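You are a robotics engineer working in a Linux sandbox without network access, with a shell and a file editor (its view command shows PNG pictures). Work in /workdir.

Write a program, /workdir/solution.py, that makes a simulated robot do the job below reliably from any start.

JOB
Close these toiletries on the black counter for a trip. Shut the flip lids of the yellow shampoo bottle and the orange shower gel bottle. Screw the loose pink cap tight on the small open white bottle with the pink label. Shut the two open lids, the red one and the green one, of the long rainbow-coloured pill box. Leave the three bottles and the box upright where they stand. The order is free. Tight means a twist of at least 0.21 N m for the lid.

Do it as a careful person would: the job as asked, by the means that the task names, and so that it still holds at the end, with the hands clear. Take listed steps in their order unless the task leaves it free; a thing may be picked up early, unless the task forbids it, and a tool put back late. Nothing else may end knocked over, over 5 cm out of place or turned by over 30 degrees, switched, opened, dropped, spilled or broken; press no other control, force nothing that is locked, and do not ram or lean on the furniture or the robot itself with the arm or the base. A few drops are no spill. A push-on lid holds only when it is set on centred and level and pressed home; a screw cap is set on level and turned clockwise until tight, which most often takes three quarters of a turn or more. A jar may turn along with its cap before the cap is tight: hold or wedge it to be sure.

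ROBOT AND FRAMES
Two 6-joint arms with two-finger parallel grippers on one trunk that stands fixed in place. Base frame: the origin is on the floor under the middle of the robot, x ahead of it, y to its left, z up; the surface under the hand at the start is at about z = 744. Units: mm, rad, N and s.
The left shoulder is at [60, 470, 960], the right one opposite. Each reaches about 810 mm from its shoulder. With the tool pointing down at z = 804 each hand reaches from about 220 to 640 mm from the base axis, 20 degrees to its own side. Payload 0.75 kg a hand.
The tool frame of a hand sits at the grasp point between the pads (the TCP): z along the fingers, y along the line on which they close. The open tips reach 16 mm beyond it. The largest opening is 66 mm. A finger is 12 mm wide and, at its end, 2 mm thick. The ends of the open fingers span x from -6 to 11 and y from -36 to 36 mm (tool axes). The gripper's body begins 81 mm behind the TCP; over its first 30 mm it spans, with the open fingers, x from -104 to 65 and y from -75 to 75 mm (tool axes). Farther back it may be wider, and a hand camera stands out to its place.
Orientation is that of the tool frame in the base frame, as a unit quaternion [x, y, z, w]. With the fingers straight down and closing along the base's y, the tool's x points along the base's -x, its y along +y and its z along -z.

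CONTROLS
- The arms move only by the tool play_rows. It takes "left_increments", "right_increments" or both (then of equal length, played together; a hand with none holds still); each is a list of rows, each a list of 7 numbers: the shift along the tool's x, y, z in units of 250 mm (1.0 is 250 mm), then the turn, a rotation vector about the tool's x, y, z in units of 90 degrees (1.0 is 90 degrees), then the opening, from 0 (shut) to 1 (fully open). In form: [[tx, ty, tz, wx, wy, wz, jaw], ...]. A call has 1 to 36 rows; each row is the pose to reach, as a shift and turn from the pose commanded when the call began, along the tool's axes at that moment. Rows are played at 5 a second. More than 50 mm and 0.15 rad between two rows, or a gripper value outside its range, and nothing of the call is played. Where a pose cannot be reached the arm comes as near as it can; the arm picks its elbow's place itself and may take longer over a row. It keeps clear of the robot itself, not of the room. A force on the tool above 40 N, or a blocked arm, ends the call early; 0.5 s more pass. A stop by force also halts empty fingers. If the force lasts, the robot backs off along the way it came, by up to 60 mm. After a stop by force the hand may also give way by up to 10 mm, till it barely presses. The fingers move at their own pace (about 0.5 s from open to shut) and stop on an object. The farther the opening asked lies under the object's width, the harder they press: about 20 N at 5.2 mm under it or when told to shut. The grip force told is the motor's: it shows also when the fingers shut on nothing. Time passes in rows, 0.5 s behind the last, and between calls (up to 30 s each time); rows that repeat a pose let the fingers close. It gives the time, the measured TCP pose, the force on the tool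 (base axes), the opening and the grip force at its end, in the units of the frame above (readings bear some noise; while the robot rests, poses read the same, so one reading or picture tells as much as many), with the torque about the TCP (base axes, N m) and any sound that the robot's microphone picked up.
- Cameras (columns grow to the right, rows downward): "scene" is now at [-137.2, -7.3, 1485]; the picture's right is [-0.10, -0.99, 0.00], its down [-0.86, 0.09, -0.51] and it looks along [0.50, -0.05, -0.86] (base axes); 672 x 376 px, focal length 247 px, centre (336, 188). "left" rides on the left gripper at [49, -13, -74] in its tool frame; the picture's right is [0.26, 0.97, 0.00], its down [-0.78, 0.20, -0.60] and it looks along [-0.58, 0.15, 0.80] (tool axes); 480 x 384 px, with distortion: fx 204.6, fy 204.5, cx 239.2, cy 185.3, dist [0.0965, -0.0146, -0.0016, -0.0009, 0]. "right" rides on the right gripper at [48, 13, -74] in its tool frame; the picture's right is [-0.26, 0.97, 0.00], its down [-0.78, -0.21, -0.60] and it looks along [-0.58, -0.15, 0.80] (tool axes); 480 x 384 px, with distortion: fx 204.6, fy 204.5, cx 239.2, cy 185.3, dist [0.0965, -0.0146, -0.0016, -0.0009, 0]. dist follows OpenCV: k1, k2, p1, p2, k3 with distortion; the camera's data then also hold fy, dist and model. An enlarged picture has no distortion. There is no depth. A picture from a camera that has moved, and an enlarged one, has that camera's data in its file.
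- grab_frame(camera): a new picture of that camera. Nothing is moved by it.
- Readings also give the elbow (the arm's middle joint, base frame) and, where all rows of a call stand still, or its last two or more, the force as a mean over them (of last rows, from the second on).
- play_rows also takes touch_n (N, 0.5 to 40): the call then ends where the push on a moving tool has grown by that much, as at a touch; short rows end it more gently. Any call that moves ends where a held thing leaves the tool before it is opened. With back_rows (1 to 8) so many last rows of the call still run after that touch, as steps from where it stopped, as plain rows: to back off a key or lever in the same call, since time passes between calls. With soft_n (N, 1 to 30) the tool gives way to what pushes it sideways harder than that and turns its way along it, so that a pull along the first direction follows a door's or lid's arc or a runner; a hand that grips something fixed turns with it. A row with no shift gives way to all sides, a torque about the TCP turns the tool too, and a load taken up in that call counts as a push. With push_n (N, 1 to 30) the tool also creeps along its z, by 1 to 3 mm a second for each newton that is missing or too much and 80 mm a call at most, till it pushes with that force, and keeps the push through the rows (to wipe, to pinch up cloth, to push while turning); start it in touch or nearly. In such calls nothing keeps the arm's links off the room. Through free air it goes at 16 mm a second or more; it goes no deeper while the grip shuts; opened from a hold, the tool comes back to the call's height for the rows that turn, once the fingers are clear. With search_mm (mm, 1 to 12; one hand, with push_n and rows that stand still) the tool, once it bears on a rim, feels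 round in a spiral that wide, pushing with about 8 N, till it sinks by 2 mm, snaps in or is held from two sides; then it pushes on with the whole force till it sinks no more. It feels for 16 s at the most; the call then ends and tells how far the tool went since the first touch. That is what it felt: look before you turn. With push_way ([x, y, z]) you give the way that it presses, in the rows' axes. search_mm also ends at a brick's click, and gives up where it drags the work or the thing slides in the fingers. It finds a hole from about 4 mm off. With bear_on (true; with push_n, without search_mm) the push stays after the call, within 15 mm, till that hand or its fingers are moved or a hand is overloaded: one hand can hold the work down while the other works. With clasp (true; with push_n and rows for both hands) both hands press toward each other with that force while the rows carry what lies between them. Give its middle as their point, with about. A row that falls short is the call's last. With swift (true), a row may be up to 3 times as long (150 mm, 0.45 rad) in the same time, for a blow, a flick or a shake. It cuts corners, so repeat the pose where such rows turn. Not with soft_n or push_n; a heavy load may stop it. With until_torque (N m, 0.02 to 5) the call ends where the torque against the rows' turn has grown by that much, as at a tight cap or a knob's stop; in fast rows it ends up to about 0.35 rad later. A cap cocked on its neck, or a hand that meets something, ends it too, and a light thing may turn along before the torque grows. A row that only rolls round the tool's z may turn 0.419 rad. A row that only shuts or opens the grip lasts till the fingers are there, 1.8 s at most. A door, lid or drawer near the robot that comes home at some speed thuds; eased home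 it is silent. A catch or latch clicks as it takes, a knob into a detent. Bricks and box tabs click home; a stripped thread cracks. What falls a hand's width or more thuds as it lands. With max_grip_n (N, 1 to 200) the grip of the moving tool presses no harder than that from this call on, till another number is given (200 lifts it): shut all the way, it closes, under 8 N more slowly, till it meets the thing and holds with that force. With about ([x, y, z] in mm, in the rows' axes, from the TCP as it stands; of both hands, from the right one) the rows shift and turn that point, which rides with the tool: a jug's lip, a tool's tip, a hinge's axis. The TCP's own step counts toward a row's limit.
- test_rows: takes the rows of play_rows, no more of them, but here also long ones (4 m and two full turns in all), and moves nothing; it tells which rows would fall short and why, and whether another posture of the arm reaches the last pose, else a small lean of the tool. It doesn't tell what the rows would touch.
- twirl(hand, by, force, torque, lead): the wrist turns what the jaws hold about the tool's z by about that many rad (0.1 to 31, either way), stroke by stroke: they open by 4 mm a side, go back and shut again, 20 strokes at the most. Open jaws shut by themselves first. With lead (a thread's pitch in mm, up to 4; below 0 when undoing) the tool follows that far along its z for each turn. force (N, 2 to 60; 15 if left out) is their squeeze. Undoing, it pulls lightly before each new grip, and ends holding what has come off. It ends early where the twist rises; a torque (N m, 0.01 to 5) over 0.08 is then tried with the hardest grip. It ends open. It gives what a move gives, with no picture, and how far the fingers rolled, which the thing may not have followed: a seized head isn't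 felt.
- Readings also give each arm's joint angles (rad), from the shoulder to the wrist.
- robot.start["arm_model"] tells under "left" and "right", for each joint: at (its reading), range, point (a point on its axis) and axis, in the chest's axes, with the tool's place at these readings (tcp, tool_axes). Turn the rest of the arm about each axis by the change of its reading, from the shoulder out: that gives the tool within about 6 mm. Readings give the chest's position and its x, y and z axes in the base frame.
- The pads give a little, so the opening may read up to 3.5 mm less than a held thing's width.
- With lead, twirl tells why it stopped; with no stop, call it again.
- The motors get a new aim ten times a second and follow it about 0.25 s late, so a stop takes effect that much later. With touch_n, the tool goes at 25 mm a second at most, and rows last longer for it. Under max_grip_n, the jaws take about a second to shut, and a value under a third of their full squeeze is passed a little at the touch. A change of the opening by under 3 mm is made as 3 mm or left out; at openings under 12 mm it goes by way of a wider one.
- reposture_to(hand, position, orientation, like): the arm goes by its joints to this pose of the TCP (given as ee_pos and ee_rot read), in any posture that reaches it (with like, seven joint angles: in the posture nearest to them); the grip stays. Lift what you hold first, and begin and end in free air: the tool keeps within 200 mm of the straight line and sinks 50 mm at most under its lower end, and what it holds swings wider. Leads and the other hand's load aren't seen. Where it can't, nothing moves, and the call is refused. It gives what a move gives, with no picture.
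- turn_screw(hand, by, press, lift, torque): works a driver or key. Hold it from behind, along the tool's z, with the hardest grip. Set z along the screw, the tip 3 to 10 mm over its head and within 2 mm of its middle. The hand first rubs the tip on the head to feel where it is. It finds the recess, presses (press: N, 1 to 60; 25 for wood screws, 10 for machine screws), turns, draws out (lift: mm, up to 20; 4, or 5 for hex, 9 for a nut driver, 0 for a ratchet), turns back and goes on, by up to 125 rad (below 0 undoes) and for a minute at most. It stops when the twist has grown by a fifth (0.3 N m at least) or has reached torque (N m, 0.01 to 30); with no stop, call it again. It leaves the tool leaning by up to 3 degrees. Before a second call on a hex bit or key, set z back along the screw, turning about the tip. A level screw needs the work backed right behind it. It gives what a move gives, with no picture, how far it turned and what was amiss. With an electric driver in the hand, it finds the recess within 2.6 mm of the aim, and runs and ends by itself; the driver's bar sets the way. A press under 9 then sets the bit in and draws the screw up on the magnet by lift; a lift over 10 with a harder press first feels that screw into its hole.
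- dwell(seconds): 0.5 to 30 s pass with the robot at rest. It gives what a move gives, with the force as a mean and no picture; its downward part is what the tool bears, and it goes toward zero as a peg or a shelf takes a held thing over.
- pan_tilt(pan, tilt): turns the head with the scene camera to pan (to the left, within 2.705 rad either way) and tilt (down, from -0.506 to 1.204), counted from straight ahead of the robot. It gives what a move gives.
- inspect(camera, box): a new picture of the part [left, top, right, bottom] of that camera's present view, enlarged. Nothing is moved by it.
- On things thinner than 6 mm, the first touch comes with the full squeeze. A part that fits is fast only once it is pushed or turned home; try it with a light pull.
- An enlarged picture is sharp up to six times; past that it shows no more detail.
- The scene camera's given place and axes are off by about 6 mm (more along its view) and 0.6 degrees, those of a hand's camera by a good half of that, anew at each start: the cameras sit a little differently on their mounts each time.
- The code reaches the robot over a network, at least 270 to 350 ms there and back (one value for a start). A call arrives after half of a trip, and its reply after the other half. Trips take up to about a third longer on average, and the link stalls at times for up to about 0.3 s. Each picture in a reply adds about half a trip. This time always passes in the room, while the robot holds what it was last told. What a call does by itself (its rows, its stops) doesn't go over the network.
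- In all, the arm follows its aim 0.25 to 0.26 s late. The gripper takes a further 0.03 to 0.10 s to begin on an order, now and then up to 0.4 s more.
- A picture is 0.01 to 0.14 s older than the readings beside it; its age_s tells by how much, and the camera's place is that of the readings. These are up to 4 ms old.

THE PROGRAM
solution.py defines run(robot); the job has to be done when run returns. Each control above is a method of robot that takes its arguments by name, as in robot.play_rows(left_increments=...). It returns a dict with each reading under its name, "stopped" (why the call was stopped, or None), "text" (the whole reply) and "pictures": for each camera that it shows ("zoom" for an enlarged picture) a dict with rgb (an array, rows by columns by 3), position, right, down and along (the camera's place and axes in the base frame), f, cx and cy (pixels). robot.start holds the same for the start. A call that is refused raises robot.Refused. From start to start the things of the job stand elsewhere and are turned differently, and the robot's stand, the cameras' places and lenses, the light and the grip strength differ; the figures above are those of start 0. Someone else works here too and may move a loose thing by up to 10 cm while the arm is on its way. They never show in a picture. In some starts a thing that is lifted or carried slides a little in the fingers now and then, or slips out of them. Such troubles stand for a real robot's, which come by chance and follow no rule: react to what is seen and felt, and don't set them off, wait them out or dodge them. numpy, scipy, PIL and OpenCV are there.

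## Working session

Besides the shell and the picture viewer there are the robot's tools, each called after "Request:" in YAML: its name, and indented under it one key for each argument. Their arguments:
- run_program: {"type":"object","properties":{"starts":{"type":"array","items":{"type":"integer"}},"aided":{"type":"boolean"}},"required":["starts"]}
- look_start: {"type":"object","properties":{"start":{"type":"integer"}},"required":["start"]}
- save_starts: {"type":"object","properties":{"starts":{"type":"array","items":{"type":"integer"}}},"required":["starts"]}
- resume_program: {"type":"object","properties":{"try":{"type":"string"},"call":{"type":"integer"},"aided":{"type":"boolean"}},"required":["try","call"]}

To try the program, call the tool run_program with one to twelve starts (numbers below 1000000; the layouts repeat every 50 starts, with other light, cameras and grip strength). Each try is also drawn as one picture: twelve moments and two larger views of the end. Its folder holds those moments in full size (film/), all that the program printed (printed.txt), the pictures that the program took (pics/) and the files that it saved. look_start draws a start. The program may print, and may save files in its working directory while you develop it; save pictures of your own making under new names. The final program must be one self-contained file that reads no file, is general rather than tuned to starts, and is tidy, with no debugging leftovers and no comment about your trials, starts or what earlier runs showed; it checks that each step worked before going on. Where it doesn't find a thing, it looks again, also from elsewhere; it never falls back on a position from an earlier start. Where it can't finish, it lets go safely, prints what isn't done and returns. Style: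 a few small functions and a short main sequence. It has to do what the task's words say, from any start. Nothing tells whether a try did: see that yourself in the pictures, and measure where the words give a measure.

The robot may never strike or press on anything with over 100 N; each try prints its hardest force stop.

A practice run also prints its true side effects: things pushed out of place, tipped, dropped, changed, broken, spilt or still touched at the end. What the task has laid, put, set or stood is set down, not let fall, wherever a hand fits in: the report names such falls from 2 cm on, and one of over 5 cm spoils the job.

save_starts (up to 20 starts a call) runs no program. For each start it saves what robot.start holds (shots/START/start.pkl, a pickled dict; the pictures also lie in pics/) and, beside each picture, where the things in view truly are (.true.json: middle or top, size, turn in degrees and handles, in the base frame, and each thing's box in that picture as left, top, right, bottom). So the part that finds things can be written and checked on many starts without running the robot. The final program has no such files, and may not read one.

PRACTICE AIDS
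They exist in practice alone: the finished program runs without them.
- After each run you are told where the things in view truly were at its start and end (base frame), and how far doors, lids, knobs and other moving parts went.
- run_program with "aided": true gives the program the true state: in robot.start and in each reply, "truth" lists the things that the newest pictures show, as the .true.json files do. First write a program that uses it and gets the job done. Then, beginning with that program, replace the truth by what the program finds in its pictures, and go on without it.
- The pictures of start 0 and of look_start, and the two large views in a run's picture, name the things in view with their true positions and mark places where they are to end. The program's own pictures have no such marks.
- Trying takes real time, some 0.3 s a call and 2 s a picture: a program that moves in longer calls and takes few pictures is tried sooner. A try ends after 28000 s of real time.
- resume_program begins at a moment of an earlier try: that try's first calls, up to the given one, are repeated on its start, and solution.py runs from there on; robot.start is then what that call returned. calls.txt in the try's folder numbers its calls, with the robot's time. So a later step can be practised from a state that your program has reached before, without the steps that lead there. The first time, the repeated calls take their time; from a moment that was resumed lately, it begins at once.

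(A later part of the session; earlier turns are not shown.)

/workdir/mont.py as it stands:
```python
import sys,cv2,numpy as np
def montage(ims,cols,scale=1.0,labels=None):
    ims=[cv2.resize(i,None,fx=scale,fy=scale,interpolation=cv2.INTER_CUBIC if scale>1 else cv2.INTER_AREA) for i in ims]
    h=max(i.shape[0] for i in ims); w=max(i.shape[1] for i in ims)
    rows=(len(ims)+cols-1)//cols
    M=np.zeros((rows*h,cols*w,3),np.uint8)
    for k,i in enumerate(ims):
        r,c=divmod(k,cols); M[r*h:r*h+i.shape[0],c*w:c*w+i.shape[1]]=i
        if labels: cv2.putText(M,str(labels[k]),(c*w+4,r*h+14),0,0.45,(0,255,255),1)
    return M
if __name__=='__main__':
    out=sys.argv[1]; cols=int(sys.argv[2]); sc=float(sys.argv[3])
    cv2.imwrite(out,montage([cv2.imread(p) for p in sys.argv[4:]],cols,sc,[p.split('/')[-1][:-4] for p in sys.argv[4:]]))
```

```bash
cd /workdir && cut -c1-230 runs/006_start0/printed.txt | sed 's/stops so far.*//' | head -130
```

```text
#1 2.3 repos l [ 326.   509.9 1094.1] tilt 1.9 F [14.1  1.3  9.1] M [-0.06, 0.32, 0.04] w 66.0 0.0  
#2 4.9 repos r [ 325.2 -509.1 1095.8] tilt 1.7 F [12.  -1.   7.2] M [0.1, 0.38, -0.05] w 66.0 0.1  
#9 11.6 repos l [ 327.9  303.4 1055.6] tilt 1.0 F [-10.8   7.5  -6.3] M [0.12, 0.29, -0.02] w 66.0 0.0  
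   look left predicted err [ 5.1  4.7 -3.6] [-1.  -1.8  0.6] after [ 0.  0. -0.] mount [ 0.3 -0.4 -0.4]
#11 14.5 repos l [ 399.3  202.7 1055. ] tilt 1.0 F [-15.5  12.6 -10. ] M [-0.19, -0.16, -0.01] w 66.0 0.1  
   look left predicted err [ 2.7  0.9 -1.2] [-0.3 -0.2 -0.2] after [ 0.  0. -0.] mount [-0.5  1.1 -0.2]
#13 18.9 repos l [ 384.   198.  1043.5] tilt 2.0 F [ 17.7 -14.4   6.6] M [0.14, 0.3, 0.07] w 66.0 0.2  
   look left predicted err [-4.7  3.9  1.1] [-0.2 -0.  -0. ] after [-0.   0.   0.5] mount [ 0.2  4.1 -0.1]
#15 24.2 repos l [ 453.5  197.8 1043.2] tilt 42.4 F [ 12.  -10.   -0.4] M [-0.14, -0.22, -0.15] w 66.0 0.2  
   look left predicted err [ 3.5  2.5 -0.8] [-0.9 -0.6 -0. ] after [0.2 0.5 0.1] mount [ 0.6  4.2 -4.8]
#17 29.1 repos l [ 378.3   60.5 1052.5] tilt 38.2 F [-15.5  10.2  -6.2] M [-0.26, -0.14, 0.14] w 66.0 0.2  
   look left predicted err [-0.5  0.3 -0.8] [-0.1  0.2  0. ] after [-0.2  0.1 -0.4] mount [ 0.6  4.3 -4.6]
#19 33.4 repos l [ 331.8  129.8 1040.8] tilt 2.6 F [ -2.3   3.8 -10. ] M [-0.29, -0.16, 0.05] w 66.0 0.0  
   look left predicted err [-0.2 -0.7  0.4] [ 0.  -0.2 -0.1] after [-0.1 -0.3  0.1] mount [ 0.7  4.4 -4.3]
#21 37.1 repos l [ 321.1  497.3 1091.6] tilt 3.3 F [14.4  0.6  5.9] M [0.06, -0.31, 0.01] w 66.0 0.1  
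#22 39.0 repos r [ 327.8 -303.5 1056. ] tilt 1.1 F [-9.4 -7.4 -5.7] M [-0.23, 0.28, 0.02] w 66.0 0.2  
   look right predicted err [ 6.3  2.2 -0.1] [ 2.5  4.5 -0.5] after [ 0. -0. -0.] mount [ 0.7  0.3 -0.1]
#24 41.6 repos r [ 399.1 -202.6 1053.5] tilt 0.7 F [-13.9 -11.8  -9.2] M [0.15, -0.33, 0.01] w 66.0 0.1  
   look right predicted err [ 4.3 -1.8  1.7] [ 0.2  0.3 -0.3] after [0.1 0.  0. ] mount [-0.5 -2.6 -1. ]
#26 46.0 repos r [ 383.1 -198.7 1043.7] tilt 2.1 F [10.8  7.5  1. ] M [0.11, 0.0, -0.01] w 66.0 0.0  
   look right predicted err [1.6 2.3 0.2] [-0.2 -0.   0.2] after [0.  0.  0.2] mount [-0.5 -1.1 -0.7]
#28 51.8 repos r [ 452.2 -198.4 1042.8] tilt 42.1 F [12.9 10.9  3.1] M [-0.27, 0.28, -0.15] w 66.0 0.0  
   look right predicted err [4.1 3.4 1.4] [-0.2  0.1 -0. ] after [ 0.1  0.6 -0.3] mount [-0.7 -1.  -6.6]
#30 55.3 repos r [ 379.4  -62.1 1052. ] tilt 37.3 F [-15.9 -11.5  -6.7] M [0.09, -0.26, -0.24] w 66.0 0.0  
   look right predicted err [ 1.6 -1.5 -0.2] [-0.1  0.   0.2] after [ 0.6 -0.4  0. ] mount [-1.  -1.1 -5.7]
#32 59.6 repos r [ 331.5 -130.7 1043.9] tilt 2.4 F [-4.7 -6.7 -8.3] M [0.32, -0.16, -0.07] w 66.0 0.1  
   look right predicted err [-0.7 -0.  -1.9] [ 0.1 -0.1 -0.1] after [-0.1 -0.  -0.8] mount [-1.1 -1.1 -5.7]
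#34 63.4 repos r [ 313.3 -518.  1092.6] tilt 4.7 F [11.8 -0.8  5.9] M [0.04, -0.31, 0.05] w 66.0 0.0  
[ 0.6 -0.3  0.3  0.2  1.3  1.9] [ 0.8 -5.9 -0.5] [-0.1  0.2  0.3] -0.4434785100070888 [ 0.7  4.4 -4.3]
[ 1.2 -0.   0.2 -4.   0.7  4.1] [-5.8 -2.8 -4.3] [-0.2 -0.1 -0.2] 0.10751629197414156 [-1.1 -1.1 -5.7]
shampoo bottle [441.8 279.2  -0.    0.9] 0.530183553787112
shampoo bottle [441.8 279.3] [-2.3 50.2] 0.58
shower gel bottle [ 419.5 -178.1   -0.     0.9] 0.5660801537954001
shower gel bottle [ 419.6 -178.1] [ 0.5 49.5] 0.65
pill box [ 289.3 -105.2   -3.     1.4    1.4] 0.4910098388527825
pill box [ 288.6 -105.3] [-171.3   78.9   78.8] 0.72
white bottle [398.4 -55.7   0. ] 0.4721151377693522
white bottle [398.6 -55.7] [0.] 0.5
pink cap [331.7  81.4   0. ] 0.5934586191813643
pink cap [331.6  81.3] [0.] 0.71
#45 81.2 repos l [ 455.7  281.5 1034.9] tilt 1.2 F [-16.6   7.8  -7.2] M [0.09, 0.31, -0.03] w 66.0 0.2  
#46 82.9 play_2 l [ 456.8  281.  1034.5] tilt 1.1 F [-14.5   6.3  -5. ] M [0.16, 0.27, -0.03] w 0.0 14.3  
#47 84.0 play_1 l [ 457.9  279.9 1009.7] tilt 0.6 F [ 2.9 -0.8  7. ] M [0.02, 0.28, -0.01] w 0.0 14.4  
   look left predicted err [0.3 0.1 1.5] [-0.  -0.1 -0. ] after [0.  0.1 0.7] mount [ 0.7  4.3 -4.1]
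refined [1.  0.4] [ 0.7 47.3] 0.479165062052452
#49 86.2 play_1 l [459.3 278.1 986.7] tilt 1.1 F [ 2.9 -0.9  7.3] M [0.13, 0.23, -0.01] w 0.0 14.0  
#50 87.3 play_1 l [459.  278.2 986.5] tilt 1.1 F [ 0.4  1.5 -7.6] M [-0.18, -0.25, -0.01] w 0.0 14.2  
#51 88.4 play_1 l [458.6 278.5 992. ] tilt 0.5 F [ 5.  -1.2 -5.5] M [-0.05, 0.01, 0.07] w 0.0 14.3  
#52 89.4 play_1 l [458.4 278.6 992. ] tilt 0.6 F [ 1.  -0.7 -9.4] M [-0.15, -0.23, 0.04] w 0.0 14.5  
#53 90.5 play_1 l [458.4 278.6 993.5] tilt 0.5 F [ 1.  -0.8 -8.5] M [0.07, -0.04, 0.01] w 0.0 13.6  
#54 91.7 play_1 l [458.8 278.4 995. ] tilt 0.2 F [ 3.9 -2.8 -6.7] M [0.15, 0.14, 0.04] w 0.0 13.8  
#55 93.0 play_2 l [451.5 278.4 988.3] tilt 0.1 F [19.3 -8.2  3.6] M [0.15, 0.27, -0.04] w 0.0 13.8  
      want [451.2 278.9 989. ] [46.2, 50.0, 80.0, 80.0]
#57 95.1 play_2 l [446.1 279.5 985.2] tilt 0.2 F [20.1 -8.2  3.4] M [0.08, 0.3, -0.05] w 0.0 13.6  
      want [445.8 279.1 986.6] [37.6, 50.0, 80.0, 80.0]
#59 96.9 play_2 l [441.  279.  982.2] tilt 0.2 F [19.6 -7.9  2.8] M [0.08, 0.3, -0.09] w 0.0 14.1  
      want [441.  279.3 983.2] [29.7, 50.0, 80.0, 80.0]
#61 98.9 play_2 l [436.2 279.  978.7] tilt 0.4 F [18.9 -7.4  1.9] M [0.1, 0.29, -0.02] w 0.0 14.0  
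      want [436.7 279.5 979. ] [23.0, 50.0, 80.0, 80.0]
#63 100.7 play_2 l [433.  279.6 973. ] tilt 0.1 F [18.6 -8.7  1.8] M [0.16, 0.27, -0.02] w 0.0 14.3  
      want [433.3 279.7 974.1] [15.0, 50.0, 80.0, 80.0]
#65 102.5 play_1 l [430.7 280.2 968. ] tilt 0.1 F [17.9 -7.9  1.9] M [0.12, 0.28, -0.04] w 0.0 13.8  
      want [430.8 279.8 968.7] [6.9, 50.0, 80.0, 80.0]
#67 104.4 play_2 l [430.1 278.6 966.1] tilt 0.4 F [15.2 -6.7  2.6] M [0.11, 0.29, -0.04] w 0.0 14.2  
#68 105.7 play_2 l [429.5 278.5 964.3] tilt 0.5 F [13.3 -5.8  2.3] M [0.13, 0.16, -0.01] w 0.0 14.1  
#69 107.1 play_2 l [429.7 277.9 963.7] tilt 0.9 F [15.3 -7.   8.5] M [0.14, 0.38, -0.04] w 0.0 14.1  
#70 108.5 play_2 l [429.6 278.  962.9] tilt 1.2 F [12.9 -7.2 10.9] M [0.23, 0.38, 0.02] w 0.0 14.0  
#71 109.8 play_2 l [430.3 277.6 963.4] tilt 1.8 F [10.9 -5.4 13.9] M [0.27, 0.44, -0.02] w 0.0 14.2  
#72 111.0 play_2 l [431.6 277.  963.3] tilt 2.4 F [10.5 -4.8 18.5] M [0.29, 0.49, -0.01] w 0.0 14.2  
#73 112.3 play_2 l [432.3 276.7 964.4] tilt 3.1 F [ 9.2 -5.2 21.8] M [0.29, 0.47, 0.02] w 0.0 13.7  
#74 113.7 play_2 l [432.9 276.3 964. ] tilt 3.6 F [ 8.7 -4.2 25.2] M [0.29, 0.53, 0.01] w 0.0 14.2  
#75 115.0 play_2 l [434.3 275.7 964.1] tilt 4.3 F [ 9.4 -3.2 30.2] M [0.32, 0.59, -0.04] w 0.0 14.1  
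#77 117.1 play_3 l [ 432.3  277.5 1006.9] tilt 1.7 F [-15.7   8.4  -6.4] M [-0.15, -0.2, -0.02] w 0.0 14.0  
#78 118.4 play_2 l [ 458.9  277.8 1032.2] tilt 1.4 F [-18.6   7.3  -8.2] M [-0.01, -0.3, 0.03] w 0.0 14.1  
#79 120.1 repos l [ 321.5  498.7 1090.7] tilt 3.5 F [14.7  1.1  6.6] M [0.04, -0.31, 0.02] w 0.0 13.7  
shampoo bottle [442.3 279.3   0.   -0.1] 0.506495366757939
shampoo bottle [441.8 279. ] [-182.5   -2.9] 0.57
#82 125.2 repos r [ 435.  -181.8 1033. ] tilt 1.2 F [-17.4 -11.9  -7.6] M [-0.26, 0.26, 0.1] w 66.0 0.0  
#83 126.9 play_2 r [ 435.6 -178.9 1033.2] tilt 1.2 F [-19.4 -13.8  -9.5] M [0.15, -0.39, -0.04] w 0.0 14.0  
#84 128.1 play_2 r [ 434.6 -179.9  974.8] tilt 2.0 F [19.6 14.1  3.7] M [-0.17, 0.29, 0.03] w 0.0 14.8  
#85 129.3 play_1 r [ 433.6 -179.4  982.4] tilt 0.9 F [ 1.2  0.3 -5.7] M [-0.15, 0.21, 0.04] w 0.0 14.9  
#86 130.4 play_1 r [ 435.8 -176.5  989.6] tilt 0.3 F [-2.8 -1.8 -8.1] M [0.19, -0.33, -0.06] w 0.0 14.4  
   look right predicted err [ 0.4  1.6 -1.4] [ 0.1 -0.1 -0.1] after [ 0.3  1.1 -0.9] mount [-1.1 -1.2 -5. ]
refined [-0.  1.] [ 0.9 47.1] 0.4778549467366687
#88 132.7 play_1 r [ 436.6 -177.3  975.7] tilt 0.2 F [3.  3.5 5.8] M [-0.14, 0.27, 0.04] w 0.0 14.6  
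#89 134.2 play_3 r [ 429.9 -179.7  967.6] tilt 0.2 F [18.8 13.   3.4] M [-0.22, 0.31, 0.07] w 0.0 15.0  
      want [ 428.6 -178.   967.7] [45.6, 80.0, 80.0]
#91 136.1 play_2 r [ 424.2 -178.2  965.1] tilt 0.1 F [19.2 12.7  3. ] M [-0.15, 0.31, 0.07] w 0.0 14.4  
      want [ 423.5 -178.1  965.4] [37.3, 80.0, 80.0]
#93 138.0 play_2 r [ 420.  -177.3  961.5] tilt 0.3 F [17.7 13.   2.5] M [-0.17, 0.35, 0.07] w 0.0 14.7  
      want [ 418.9 -178.1  962.2] [29.3, 80.0, 80.0]
#95 139.9 play_2 r [ 415.1 -177.1  958.3] tilt 0.3 F [18.4 13.5  2.2] M [-0.15, 0.35, 0.05] w 0.0 14.7  
      want [ 414.9 -178.2  958.2] [21.9, 80.0, 80.0]
#97 141.9 play_2 r [ 411.9 -176.8  954.5] tilt 0.4 F [16.8 13.2  2.3] M [-0.18, 0.34, 0.03] w 0.0 14.7  
      want [ 411.6 -178.2  953.6] [14.8, 80.0, 80.0]
#99 143.9 play_2 r [ 409.8 -177.4  947.2] tilt 0.3 F [17.5 12.1  0.9] M [-0.18, 0.32, 0.06] w 0.0 15.0  heard: click
      want [ 409.2 -178.2  948.5] [80.0, 80.0]
#101 145.7 play_2 r [ 409.7 -177.4  946.1] tilt 0.5 F [16.7 11.2  2.9] M [-0.24, 0.32, 0.02] w 0.0 15.2  
#102 147.0 play_2 r [ 409.4 -176.5  944.2] tilt 0.8 F [16.3 10.8  4.5] M [-0.22, 0.4, 0.07] w 0.0 14.6  
#103 148.3 play_2 r [ 409.5 -176.4  944.9] tilt 1.3 F [13.8  9.8  7.4] M [-0.28, 0.34, 0.07] w 0.0 14.9  
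#104 149.6 play_2 r [ 409.8 -176.2  944.3] tilt 1.7 F [13.1  9.1  9.7] M [-0.3, 0.39, 0.05] w 0.0 14.7  
#105 150.9 play_2 r [ 410.5 -175.6  944.7] tilt 2.1 F [12.8  8.8 14.3] M [-0.43, 0.35, 0.07] w 0.0 14.3  
#106 152.2 play_2 r [ 411.  -175.2  944.7] tilt 2.6 F [10.3  7.2 16.8] M [-0.44, 0.34, 0.1] w 0.0 14.7  
#107 153.5 play_2 r [ 411.7 -173.2  944.8] tilt 3.1 F [ 8.   6.4 19.7] M [-0.46, 0.34, 0.07] w 0.0 14.5  
#108 154.8 play_2 r [ 412.2 -172.8  944.6] tilt 3.5 F [ 8.8  6.3 21.6] M [-0.46, 0.4, 0.08] w 0.0 14.7  
#109 156.1 play_2 r [ 412.3 -172.1  945.3] tilt 4.2 F [ 7.2  5.7 24.8] M [-0.47, 0.4, 0.13] w 0.0 14.5  
#111 158.2 play_3 r [ 410.3 -173.2  988.1] tilt 1.6 F [-14.5 -13.1  -6. ] M [0.21, -0.22, 0.04] w 0.0 15.1  
#112 159.7 play_3 r [ 436.3 -175.1 1031.7] tilt 1.1 F [-19.2 -12.4 -10.1] M [0.25, -0.22, -0.06] w 0.0 14.1  
#113 161.7 repos r [ 314.3 -516.3 1093.6] tilt 4.6 F [12.3  0.3  7.3] M [0.08, 0.08, -0.04] w 0.0 14.3  
shower gel bottle [ 419.6 -177.9   -6.3   -0. ] 0.4853794641673046
shower gel bottle [ 419.5 -177.8] [-180.1   -0.5] 0.57
#116 167.0 repos r [ 269.  -191.4 1034.9] tilt 1.4 F [ -8.4 -10.1  -5.5] M [-0.31, 0.14, -0.03] w 0.0 14.3  
#117 168.3 play_2 r [ 269.4 -191.  1035.1] tilt 1.3 F [ -6.5 -10.2  -4.2] M [-0.3, 0.13, 0.01] w 0.0 14.2  
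#118 171.0 play_9 r [ 266.1 -190.7  825.8] tilt 1.7 F [1.6 3.5 6.3] M [-0.28, 0.18, 0.04] w 0.0 14.6  
#119 172.3 play_1 r [ 269.  -189.1  827.6] tilt 1.0 F [ 0.7  1.7 -7.9] M [0.01, 0.03, -0.04] w 0.0 14.7  
#120 173.4 play_1 r [ 271.3 -186.   834.4] tilt 0.5 F [ 8.3  8.1 -4.6] M [-0.32, 0.2, 0.02] w 0.0 14.8  
   look right not located
refined [5.2 0.7] [-175.4   78.2   87. ] 0.17826666639826505
#122 175.6 play_1 r [ 267.5 -188.1  818.2] tilt 0.3 F [3.1 1.2 6.1] M [-0.26, 0.22, 0.03] w 0.0 14.7  
#123 176.6 play_1 r [ 268.2 -188.8  815.3] tilt 0.7 F [-9.4 -9.9  1.5] M [0.31, -0.19, -0.13] w 0.0 14.8  
#124 177.8 play_1 r [ 270.9 -187.1  818.2] tilt 0.2 F [ 4.1  6.5 -5.5] M [-0.26, 0.15, 0.05] w 0.0 14.7  
#125 179.1 play_2 r [ 276.3 -187.1  814.1] tilt 0.7 F [-8.6 -9.9  1.4] M [0.23, -0.29, -0.02] w 0.0 13.8  
      want [ 278.8 -185.7  817.3] [80.0, 80.0]
#127 181.2 play_3 r [ 286.1 -187.2  812.4] tilt 0.8 F [-9.8 -9.4  1.6] M [0.09, -0.1, 0.03] w 0.0 14.6  
      want [ 287.7 -184.3  816.1] [70.7, 80.0]
#129 183.3 play_3 r [ 296.  -184.4  810.2] tilt 0.4 F [ -9.4 -10.1   2.6] M [0.31, -0.23, -0.08] w 0.0 14.4  
      want [ 296.2 -183.   812.4] [53.5, 80.0]
#131 185.3 play_2 r [ 303.  -183.   803.8] tilt 0.5 F [-7.8 -7.7  3.3] M [-0.24, 0.25, -0.01] w 0.0 14.4  
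      want [ 303.5 -181.9  806.3] [35.9, 80.0]
#133 187.1 play_2 r [ 309.2 -181.4  796. ] tilt 0.2 F [-9.  -9.9  3.4] M [-0.23, 0.28, -0.03] w 0.0 14.9  
```

View /workdir/runs/006_start0/film.png

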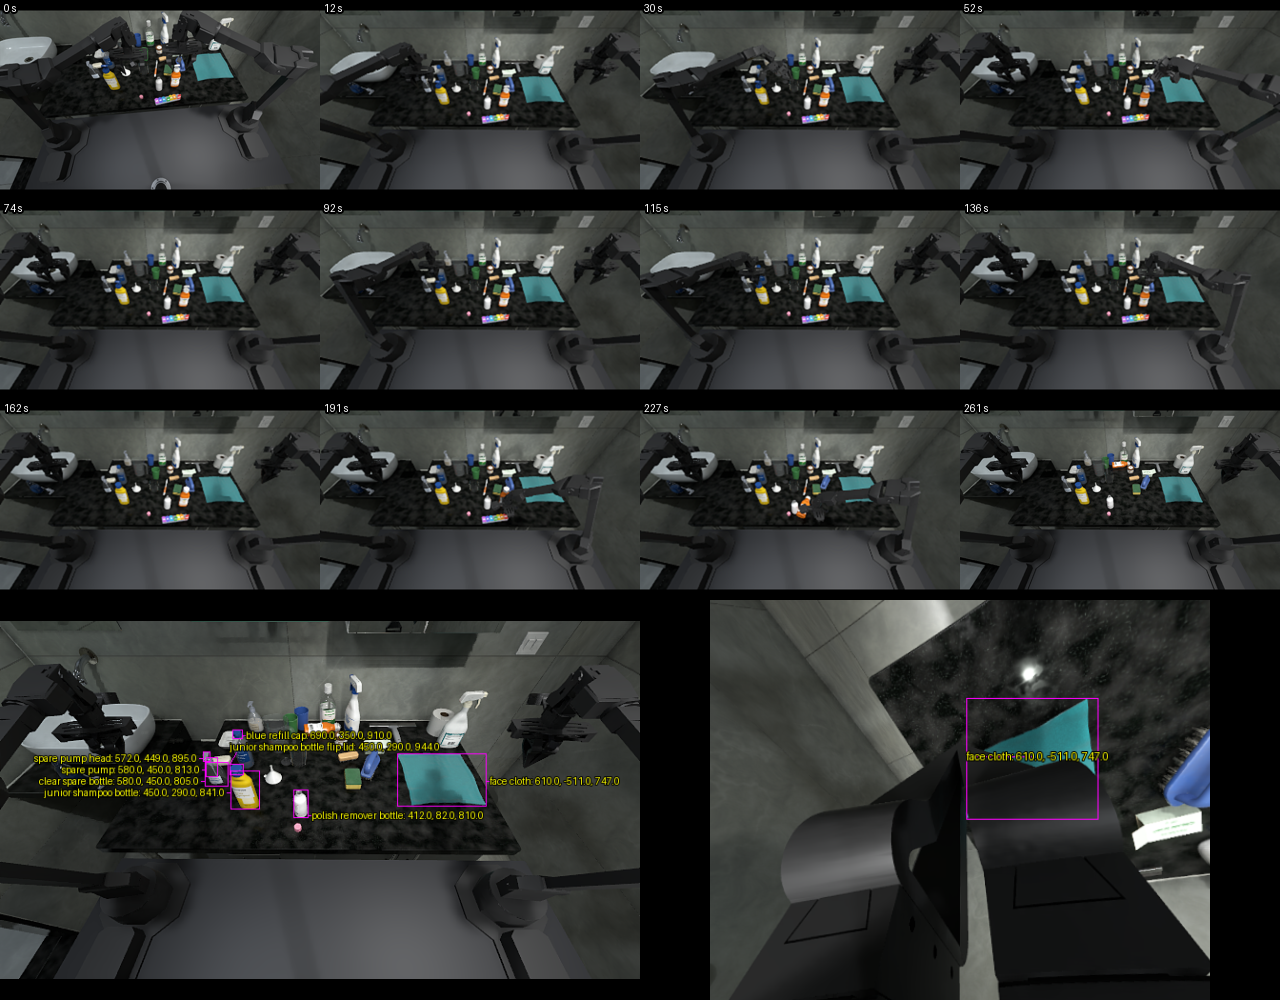

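```bash
cd /workdir && cut -c1-330 runs/006_start0/printed.txt | sed 's/stops so far.*//' | sed -n 131,175p; ls runs/006_start0 runs/006_start0/film
```

```text
      want [ 308.9 -181.1  798.2] [19.2, 80.0]
#135 189.0 play_2 r [ 312.5 -181.1  786.6] tilt 0.2 F [-8.5 -9.8  4. ] M [-0.24, 0.29, -0.01] w 0.0 14.8  
      want [ 311.9 -180.6  788.8] [80.0]
#137 191.1 play_2 r [ 313.  -180.9  784.9] tilt 0.3 F [-8.1 -9.   9.7] M [-0.3, 0.3, -0.01] w 0.0 15.7  
#138 192.4 play_2 r [ 313.8 -181.2  784.9] tilt 0.2 F [-7.4 -9.  17.9] M [-0.47, 0.44, 0.03] w 0.0 14.6  
#139 193.7 play_2 r [ 315.1 -180.2  785.3] tilt 0.5 F [ -7.8 -10.5  27. ] M [-0.67, 0.51, 0.06] w 0.0 14.6  
#140 195.0 play_2 r [ 316.8 -179.9  785.3] tilt 0.8 F [-10.3 -14.2  34.1] M [-0.82, 0.6, 0.0] w 0.0 14.8  
#141 196.3 play_2 r [ 324.5 -177.6  786.3] tilt 2.5 F [ -6.  -13.9  29.1] M [-0.68, 0.34, 0.03] w 0.0 14.9  
#142 197.6 play_2 r [ 328.2 -175.9  784.8] tilt 3.4 F [ -3.9 -15.5  30.7] M [-0.67, 0.06, -0.02] w 0.0 15.2  
#143 199.2 play_2 r [ 327.1 -174.2  779.1] tilt 3.1 F [-0.5  0.6  3.3] M [0.07, -0.07, 0.03] w 0.0 15.3  
#145 201.2 play_3 r [ 316.1 -168.2  834.9] tilt 1.0 F [ -4.    0.2 -12.4] M [0.14, -0.48, -0.05] w 0.0 13.8  heard: click | 
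#146 203.9 play_9 r [ 277.2 -193.5 1047. ] tilt 1.9 F [ 0.7 -0.8 -8.6] M [0.34, -0.18, -0.01] w 0.0 14.3  heard: thud, thud | 
#147 206.2 repos r [ 313.8 -516.3 1093.5] tilt 4.6 F [12.1 -0.7  5.7] M [0.0, -0.38, 0.02] w 0.0 14.6  
pill box [ 439.2 -259.2    0.1    0.2    0.1] 0.07728679106141342
pill box [ 339.6 -304.3] [-37.3 114.5   1.8] 0.06
#150 215.4 repos r [ 258.6 -113.4 1034.6] tilt 1.3 F [ -7.3 -15.   -6.1] M [-0.24, 0.02, 0.01] w 0.0 14.4  
#151 216.7 play_2 r [ 258.3 -113.  1034.9] tilt 1.2 F [ -7.2 -13.1  -5.5] M [-0.18, 0.07, -0.03] w 0.0 15.1  
#152 219.3 play_9 r [ 255.9 -115.1  824.2] tilt 1.6 F [2.  3.6 4.7] M [-0.29, 0.11, 0.08] w 0.0 14.5  
#153 220.5 play_1 r [ 257.1 -113.7  825.2] tilt 1.4 F [-0.9 -2.9 -6.6] M [-0.2, 0.19, 0.0] w 0.0 14.2  
#154 221.6 play_1 r [ 257.3 -111.   830. ] tilt 0.6 F [ 0.2  0.4 -7.2] M [-0.12, 0.02, 0.03] w 0.0 14.3  
#155 222.7 play_1 r [ 259.8 -109.4  833.4] tilt 0.3 F [-0.5 -2.5 -8.5] M [0.23, -0.06, -0.02] w 0.0 14.3  
   look right predicted err [ 0.2  0.  -0.1] [ 0.1 -0.1  0. ] after [-0.   0.1  0. ] mount [-1.1 -1.2 -5. ]
refined [6. 0.] [-171.3   78.9   78.8] 0.0
#157 225.4 play_1 r [ 256.7 -110.8  819. ] tilt 0.3 F [1.3 3.8 4.8] M [-0.35, 0.14, 0.04] w 0.0 14.7  
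#158 226.9 play_3 r [ 266.1 -109.3  815.5] tilt 0.4 F [ -8.7 -12.2   1.2] M [0.32, -0.14, -0.11] w 0.0 14.6  
      want [ 267.1 -108.6  817.3] []
#160 229.0 play_3 r [ 273.9 -109.4  814.9] tilt 0.4 F [ -7.4 -11.9   2.2] M [-0.29, 0.23, -0.09] w 0.0 14.6  
      want [ 276.  -107.2  816.1] []
#162 231.1 play_3 r [ 285.8 -104.2  812.5] tilt 0.2 F [ -8.6 -12.6   1.6] M [0.28, -0.23, 0.02] w 0.0 14.3  
      want [ 284.5 -105.9  812.3] []
#164 233.0 play_2 r [ 292.6 -104.   806.4] tilt 0.4 F [ -8.9 -10.7   3.6] M [-0.33, 0.18, 0.0] w 0.0 14.9  
      want [ 291.8 -104.8  806.2] []
#166 234.8 play_2 r [ 298.6 -103.3  798.8] tilt 0.5 F [ -9.2 -12.4   3.5] M [-0.27, 0.28, -0.01] w 0.0 14.4  
      want [ 297.2 -104.   798.2] []
#168 237.0 play_3 r [ 303.3 -102.6  788.8] tilt 0.4 F [ -9.2 -12.6   3.3] M [0.28, -0.11, -0.09] w 0.0 14.9  
      want [ 300.1 -103.5  788.8] []
#170 238.9 play_2 r [ 303.7 -101.4  786.4] tilt 0.5 F [-4.2 -5.5  4.4] M [-0.34, 0.17, 0.05] w 0.0 14.3  
#171 240.2 play_2 r [ 303.4 -101.4  781.9] tilt 0.4 F [-5.4 -6.3  4.4] M [-0.36, 0.16, 0.05] w 0.0 14.8  
#172 241.4 play_2 r [ 303.7 -101.   778.8] tilt 0.5 F [-4.5 -6.5  5.1] M [-0.33, 0.19, 0.02] w 0.0 14.3  
#173 242.7 play_2 r [ 304.3 -100.2  775.3] tilt 0.6 F [-2.5 -5.2  4.5] M [-0.32, 0.16, 0.03] w 0.0 14.4  
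#174 243.9 play_2 r [ 304.  -100.1  771.3] tilt 0.6 F [-3.8 -5.   5. ] M [-0.38, 0.18, 0.05] w 0.0 14.6  
#175 245.3 play_2 r [304.2 -99.9 767.7] tilt 0.6 F [-2.2 -4.8  5.1] M [-0.37, 0.2, 0.05] w 0.0 14.4  
#176 246.6 play_2 r [304.4 -99.5 763.7] tilt 0.7 F [-2.5 -3.5  4.3] M [-0.3, 0.16, 0.04] w 0.0 15.1  
#177 247.8 play_2 r [ 304.  -100.1  759.7] tilt 0.5 F [-2.6 -5.2  9.2] M [-0.32, 0.22, -0.03] w 0.0 14.9  
#178 249.2 play_2 r [ 304.  -100.1  759.7] tilt 0.5 F [-3.8 -6.3 16.1] M [-0.56, 0.33, -0.01] w 0.0 14.8  
runs/006_start0:
calls.txt
film
film.png
pics
printed.txt
solution.py
v_c056.png
v_c058.png
v_c060.png
v_c062.png
v_c064.png
v_c066.png
v_c076.png
v_c090.png
v_c092.png
v_c094.png
v_c096.png
v_c098.png
v_c100.png
v_c110.png
v_c126.png
v_c128.png
v_c130.png
v_c132.png
v_c134.png
v_c136.png
v_c144.png
v_c159.png
v_c161.png
v_c163.png
v_c165.png
v_c167.png
v_c169.png
v_c179.png
v_h121.png
v_h156.png
v_h48.png
v_h87.png
v_pill_box149.png
v_pill_box184.png
v_pill_box40.png
v_pink_cap44.png
v_shampoo_bottle36.png
v_shampoo_bottle81.png
v_shower_gel_bottle115.png
v_shower_gel_bottle38.png
v_white_bottle42.png
view_c056.pkl
view_c058.pkl
view_c060.pkl
view_c062.pkl
view_c064.pkl
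view_c066.pkl
view_c076.pkl
view_c090.pkl
view_c092.pkl
view_c094.pkl
view_c096.pkl
view_c098.pkl
view_c100.pkl
view_c110.pkl
view_c126.pkl
view_c128.pkl
view_c130.pkl
view_c132.pkl
view_c134.pkl
view_c136.pkl
view_c144.pkl
view_c159.pkl
view_c161.pkl
view_c163.pkl
view_c165.pkl
view_c167.pkl
view_c169.pkl
view_c179.pkl
view_h121.pkl
view_h156.pkl
view_h48.pkl
view_h87.pkl
view_pill_box149.pkl
view_pill_box184.pkl
view_pill_box40.pkl
view_pink_cap44.pkl
view_shampoo_bottle36.pkl
view_shampoo_bottle81.pkl
view_shower_gel_bottle115.pkl
view_shower_gel_bottle38.pkl
view_white_bottle42.pkl

runs/006_start0/film:
00_0s.png
01_12s.png
02_30s.png
03_52s.png
04_74s.png
05_92s.png
06_115s.png
07_136s.png
08_162s.png
09_191s.png
10_227s.png
11_261s.png
```

```bash
cd /workdir/runs/006_start0 && python3 ../../mont.py ../../tmp/m.png 3 0.62 v_c056.png v_c062.png v_c066.png v_c090.png v_c100.png v_c110.png v_c126.png v_c132.png v_c134.png v_c136.png v_c144.png v_h121.png; grep -n "" calls.txt | sed -n 60,70p
```

```text
60:60 97.3 s inspect
61:61 98.9 s play_rows
62:62 99.3 s inspect
63:63 100.7 s play_rows
64:64 101.2 s inspect
65:65 102.5 s play_rows
66:66 103.0 s inspect
67:67 104.4 s play_rows
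68:68 105.7 s play_rows
69:69 107.1 s play_rows
70:70 108.5 s play_rows
```

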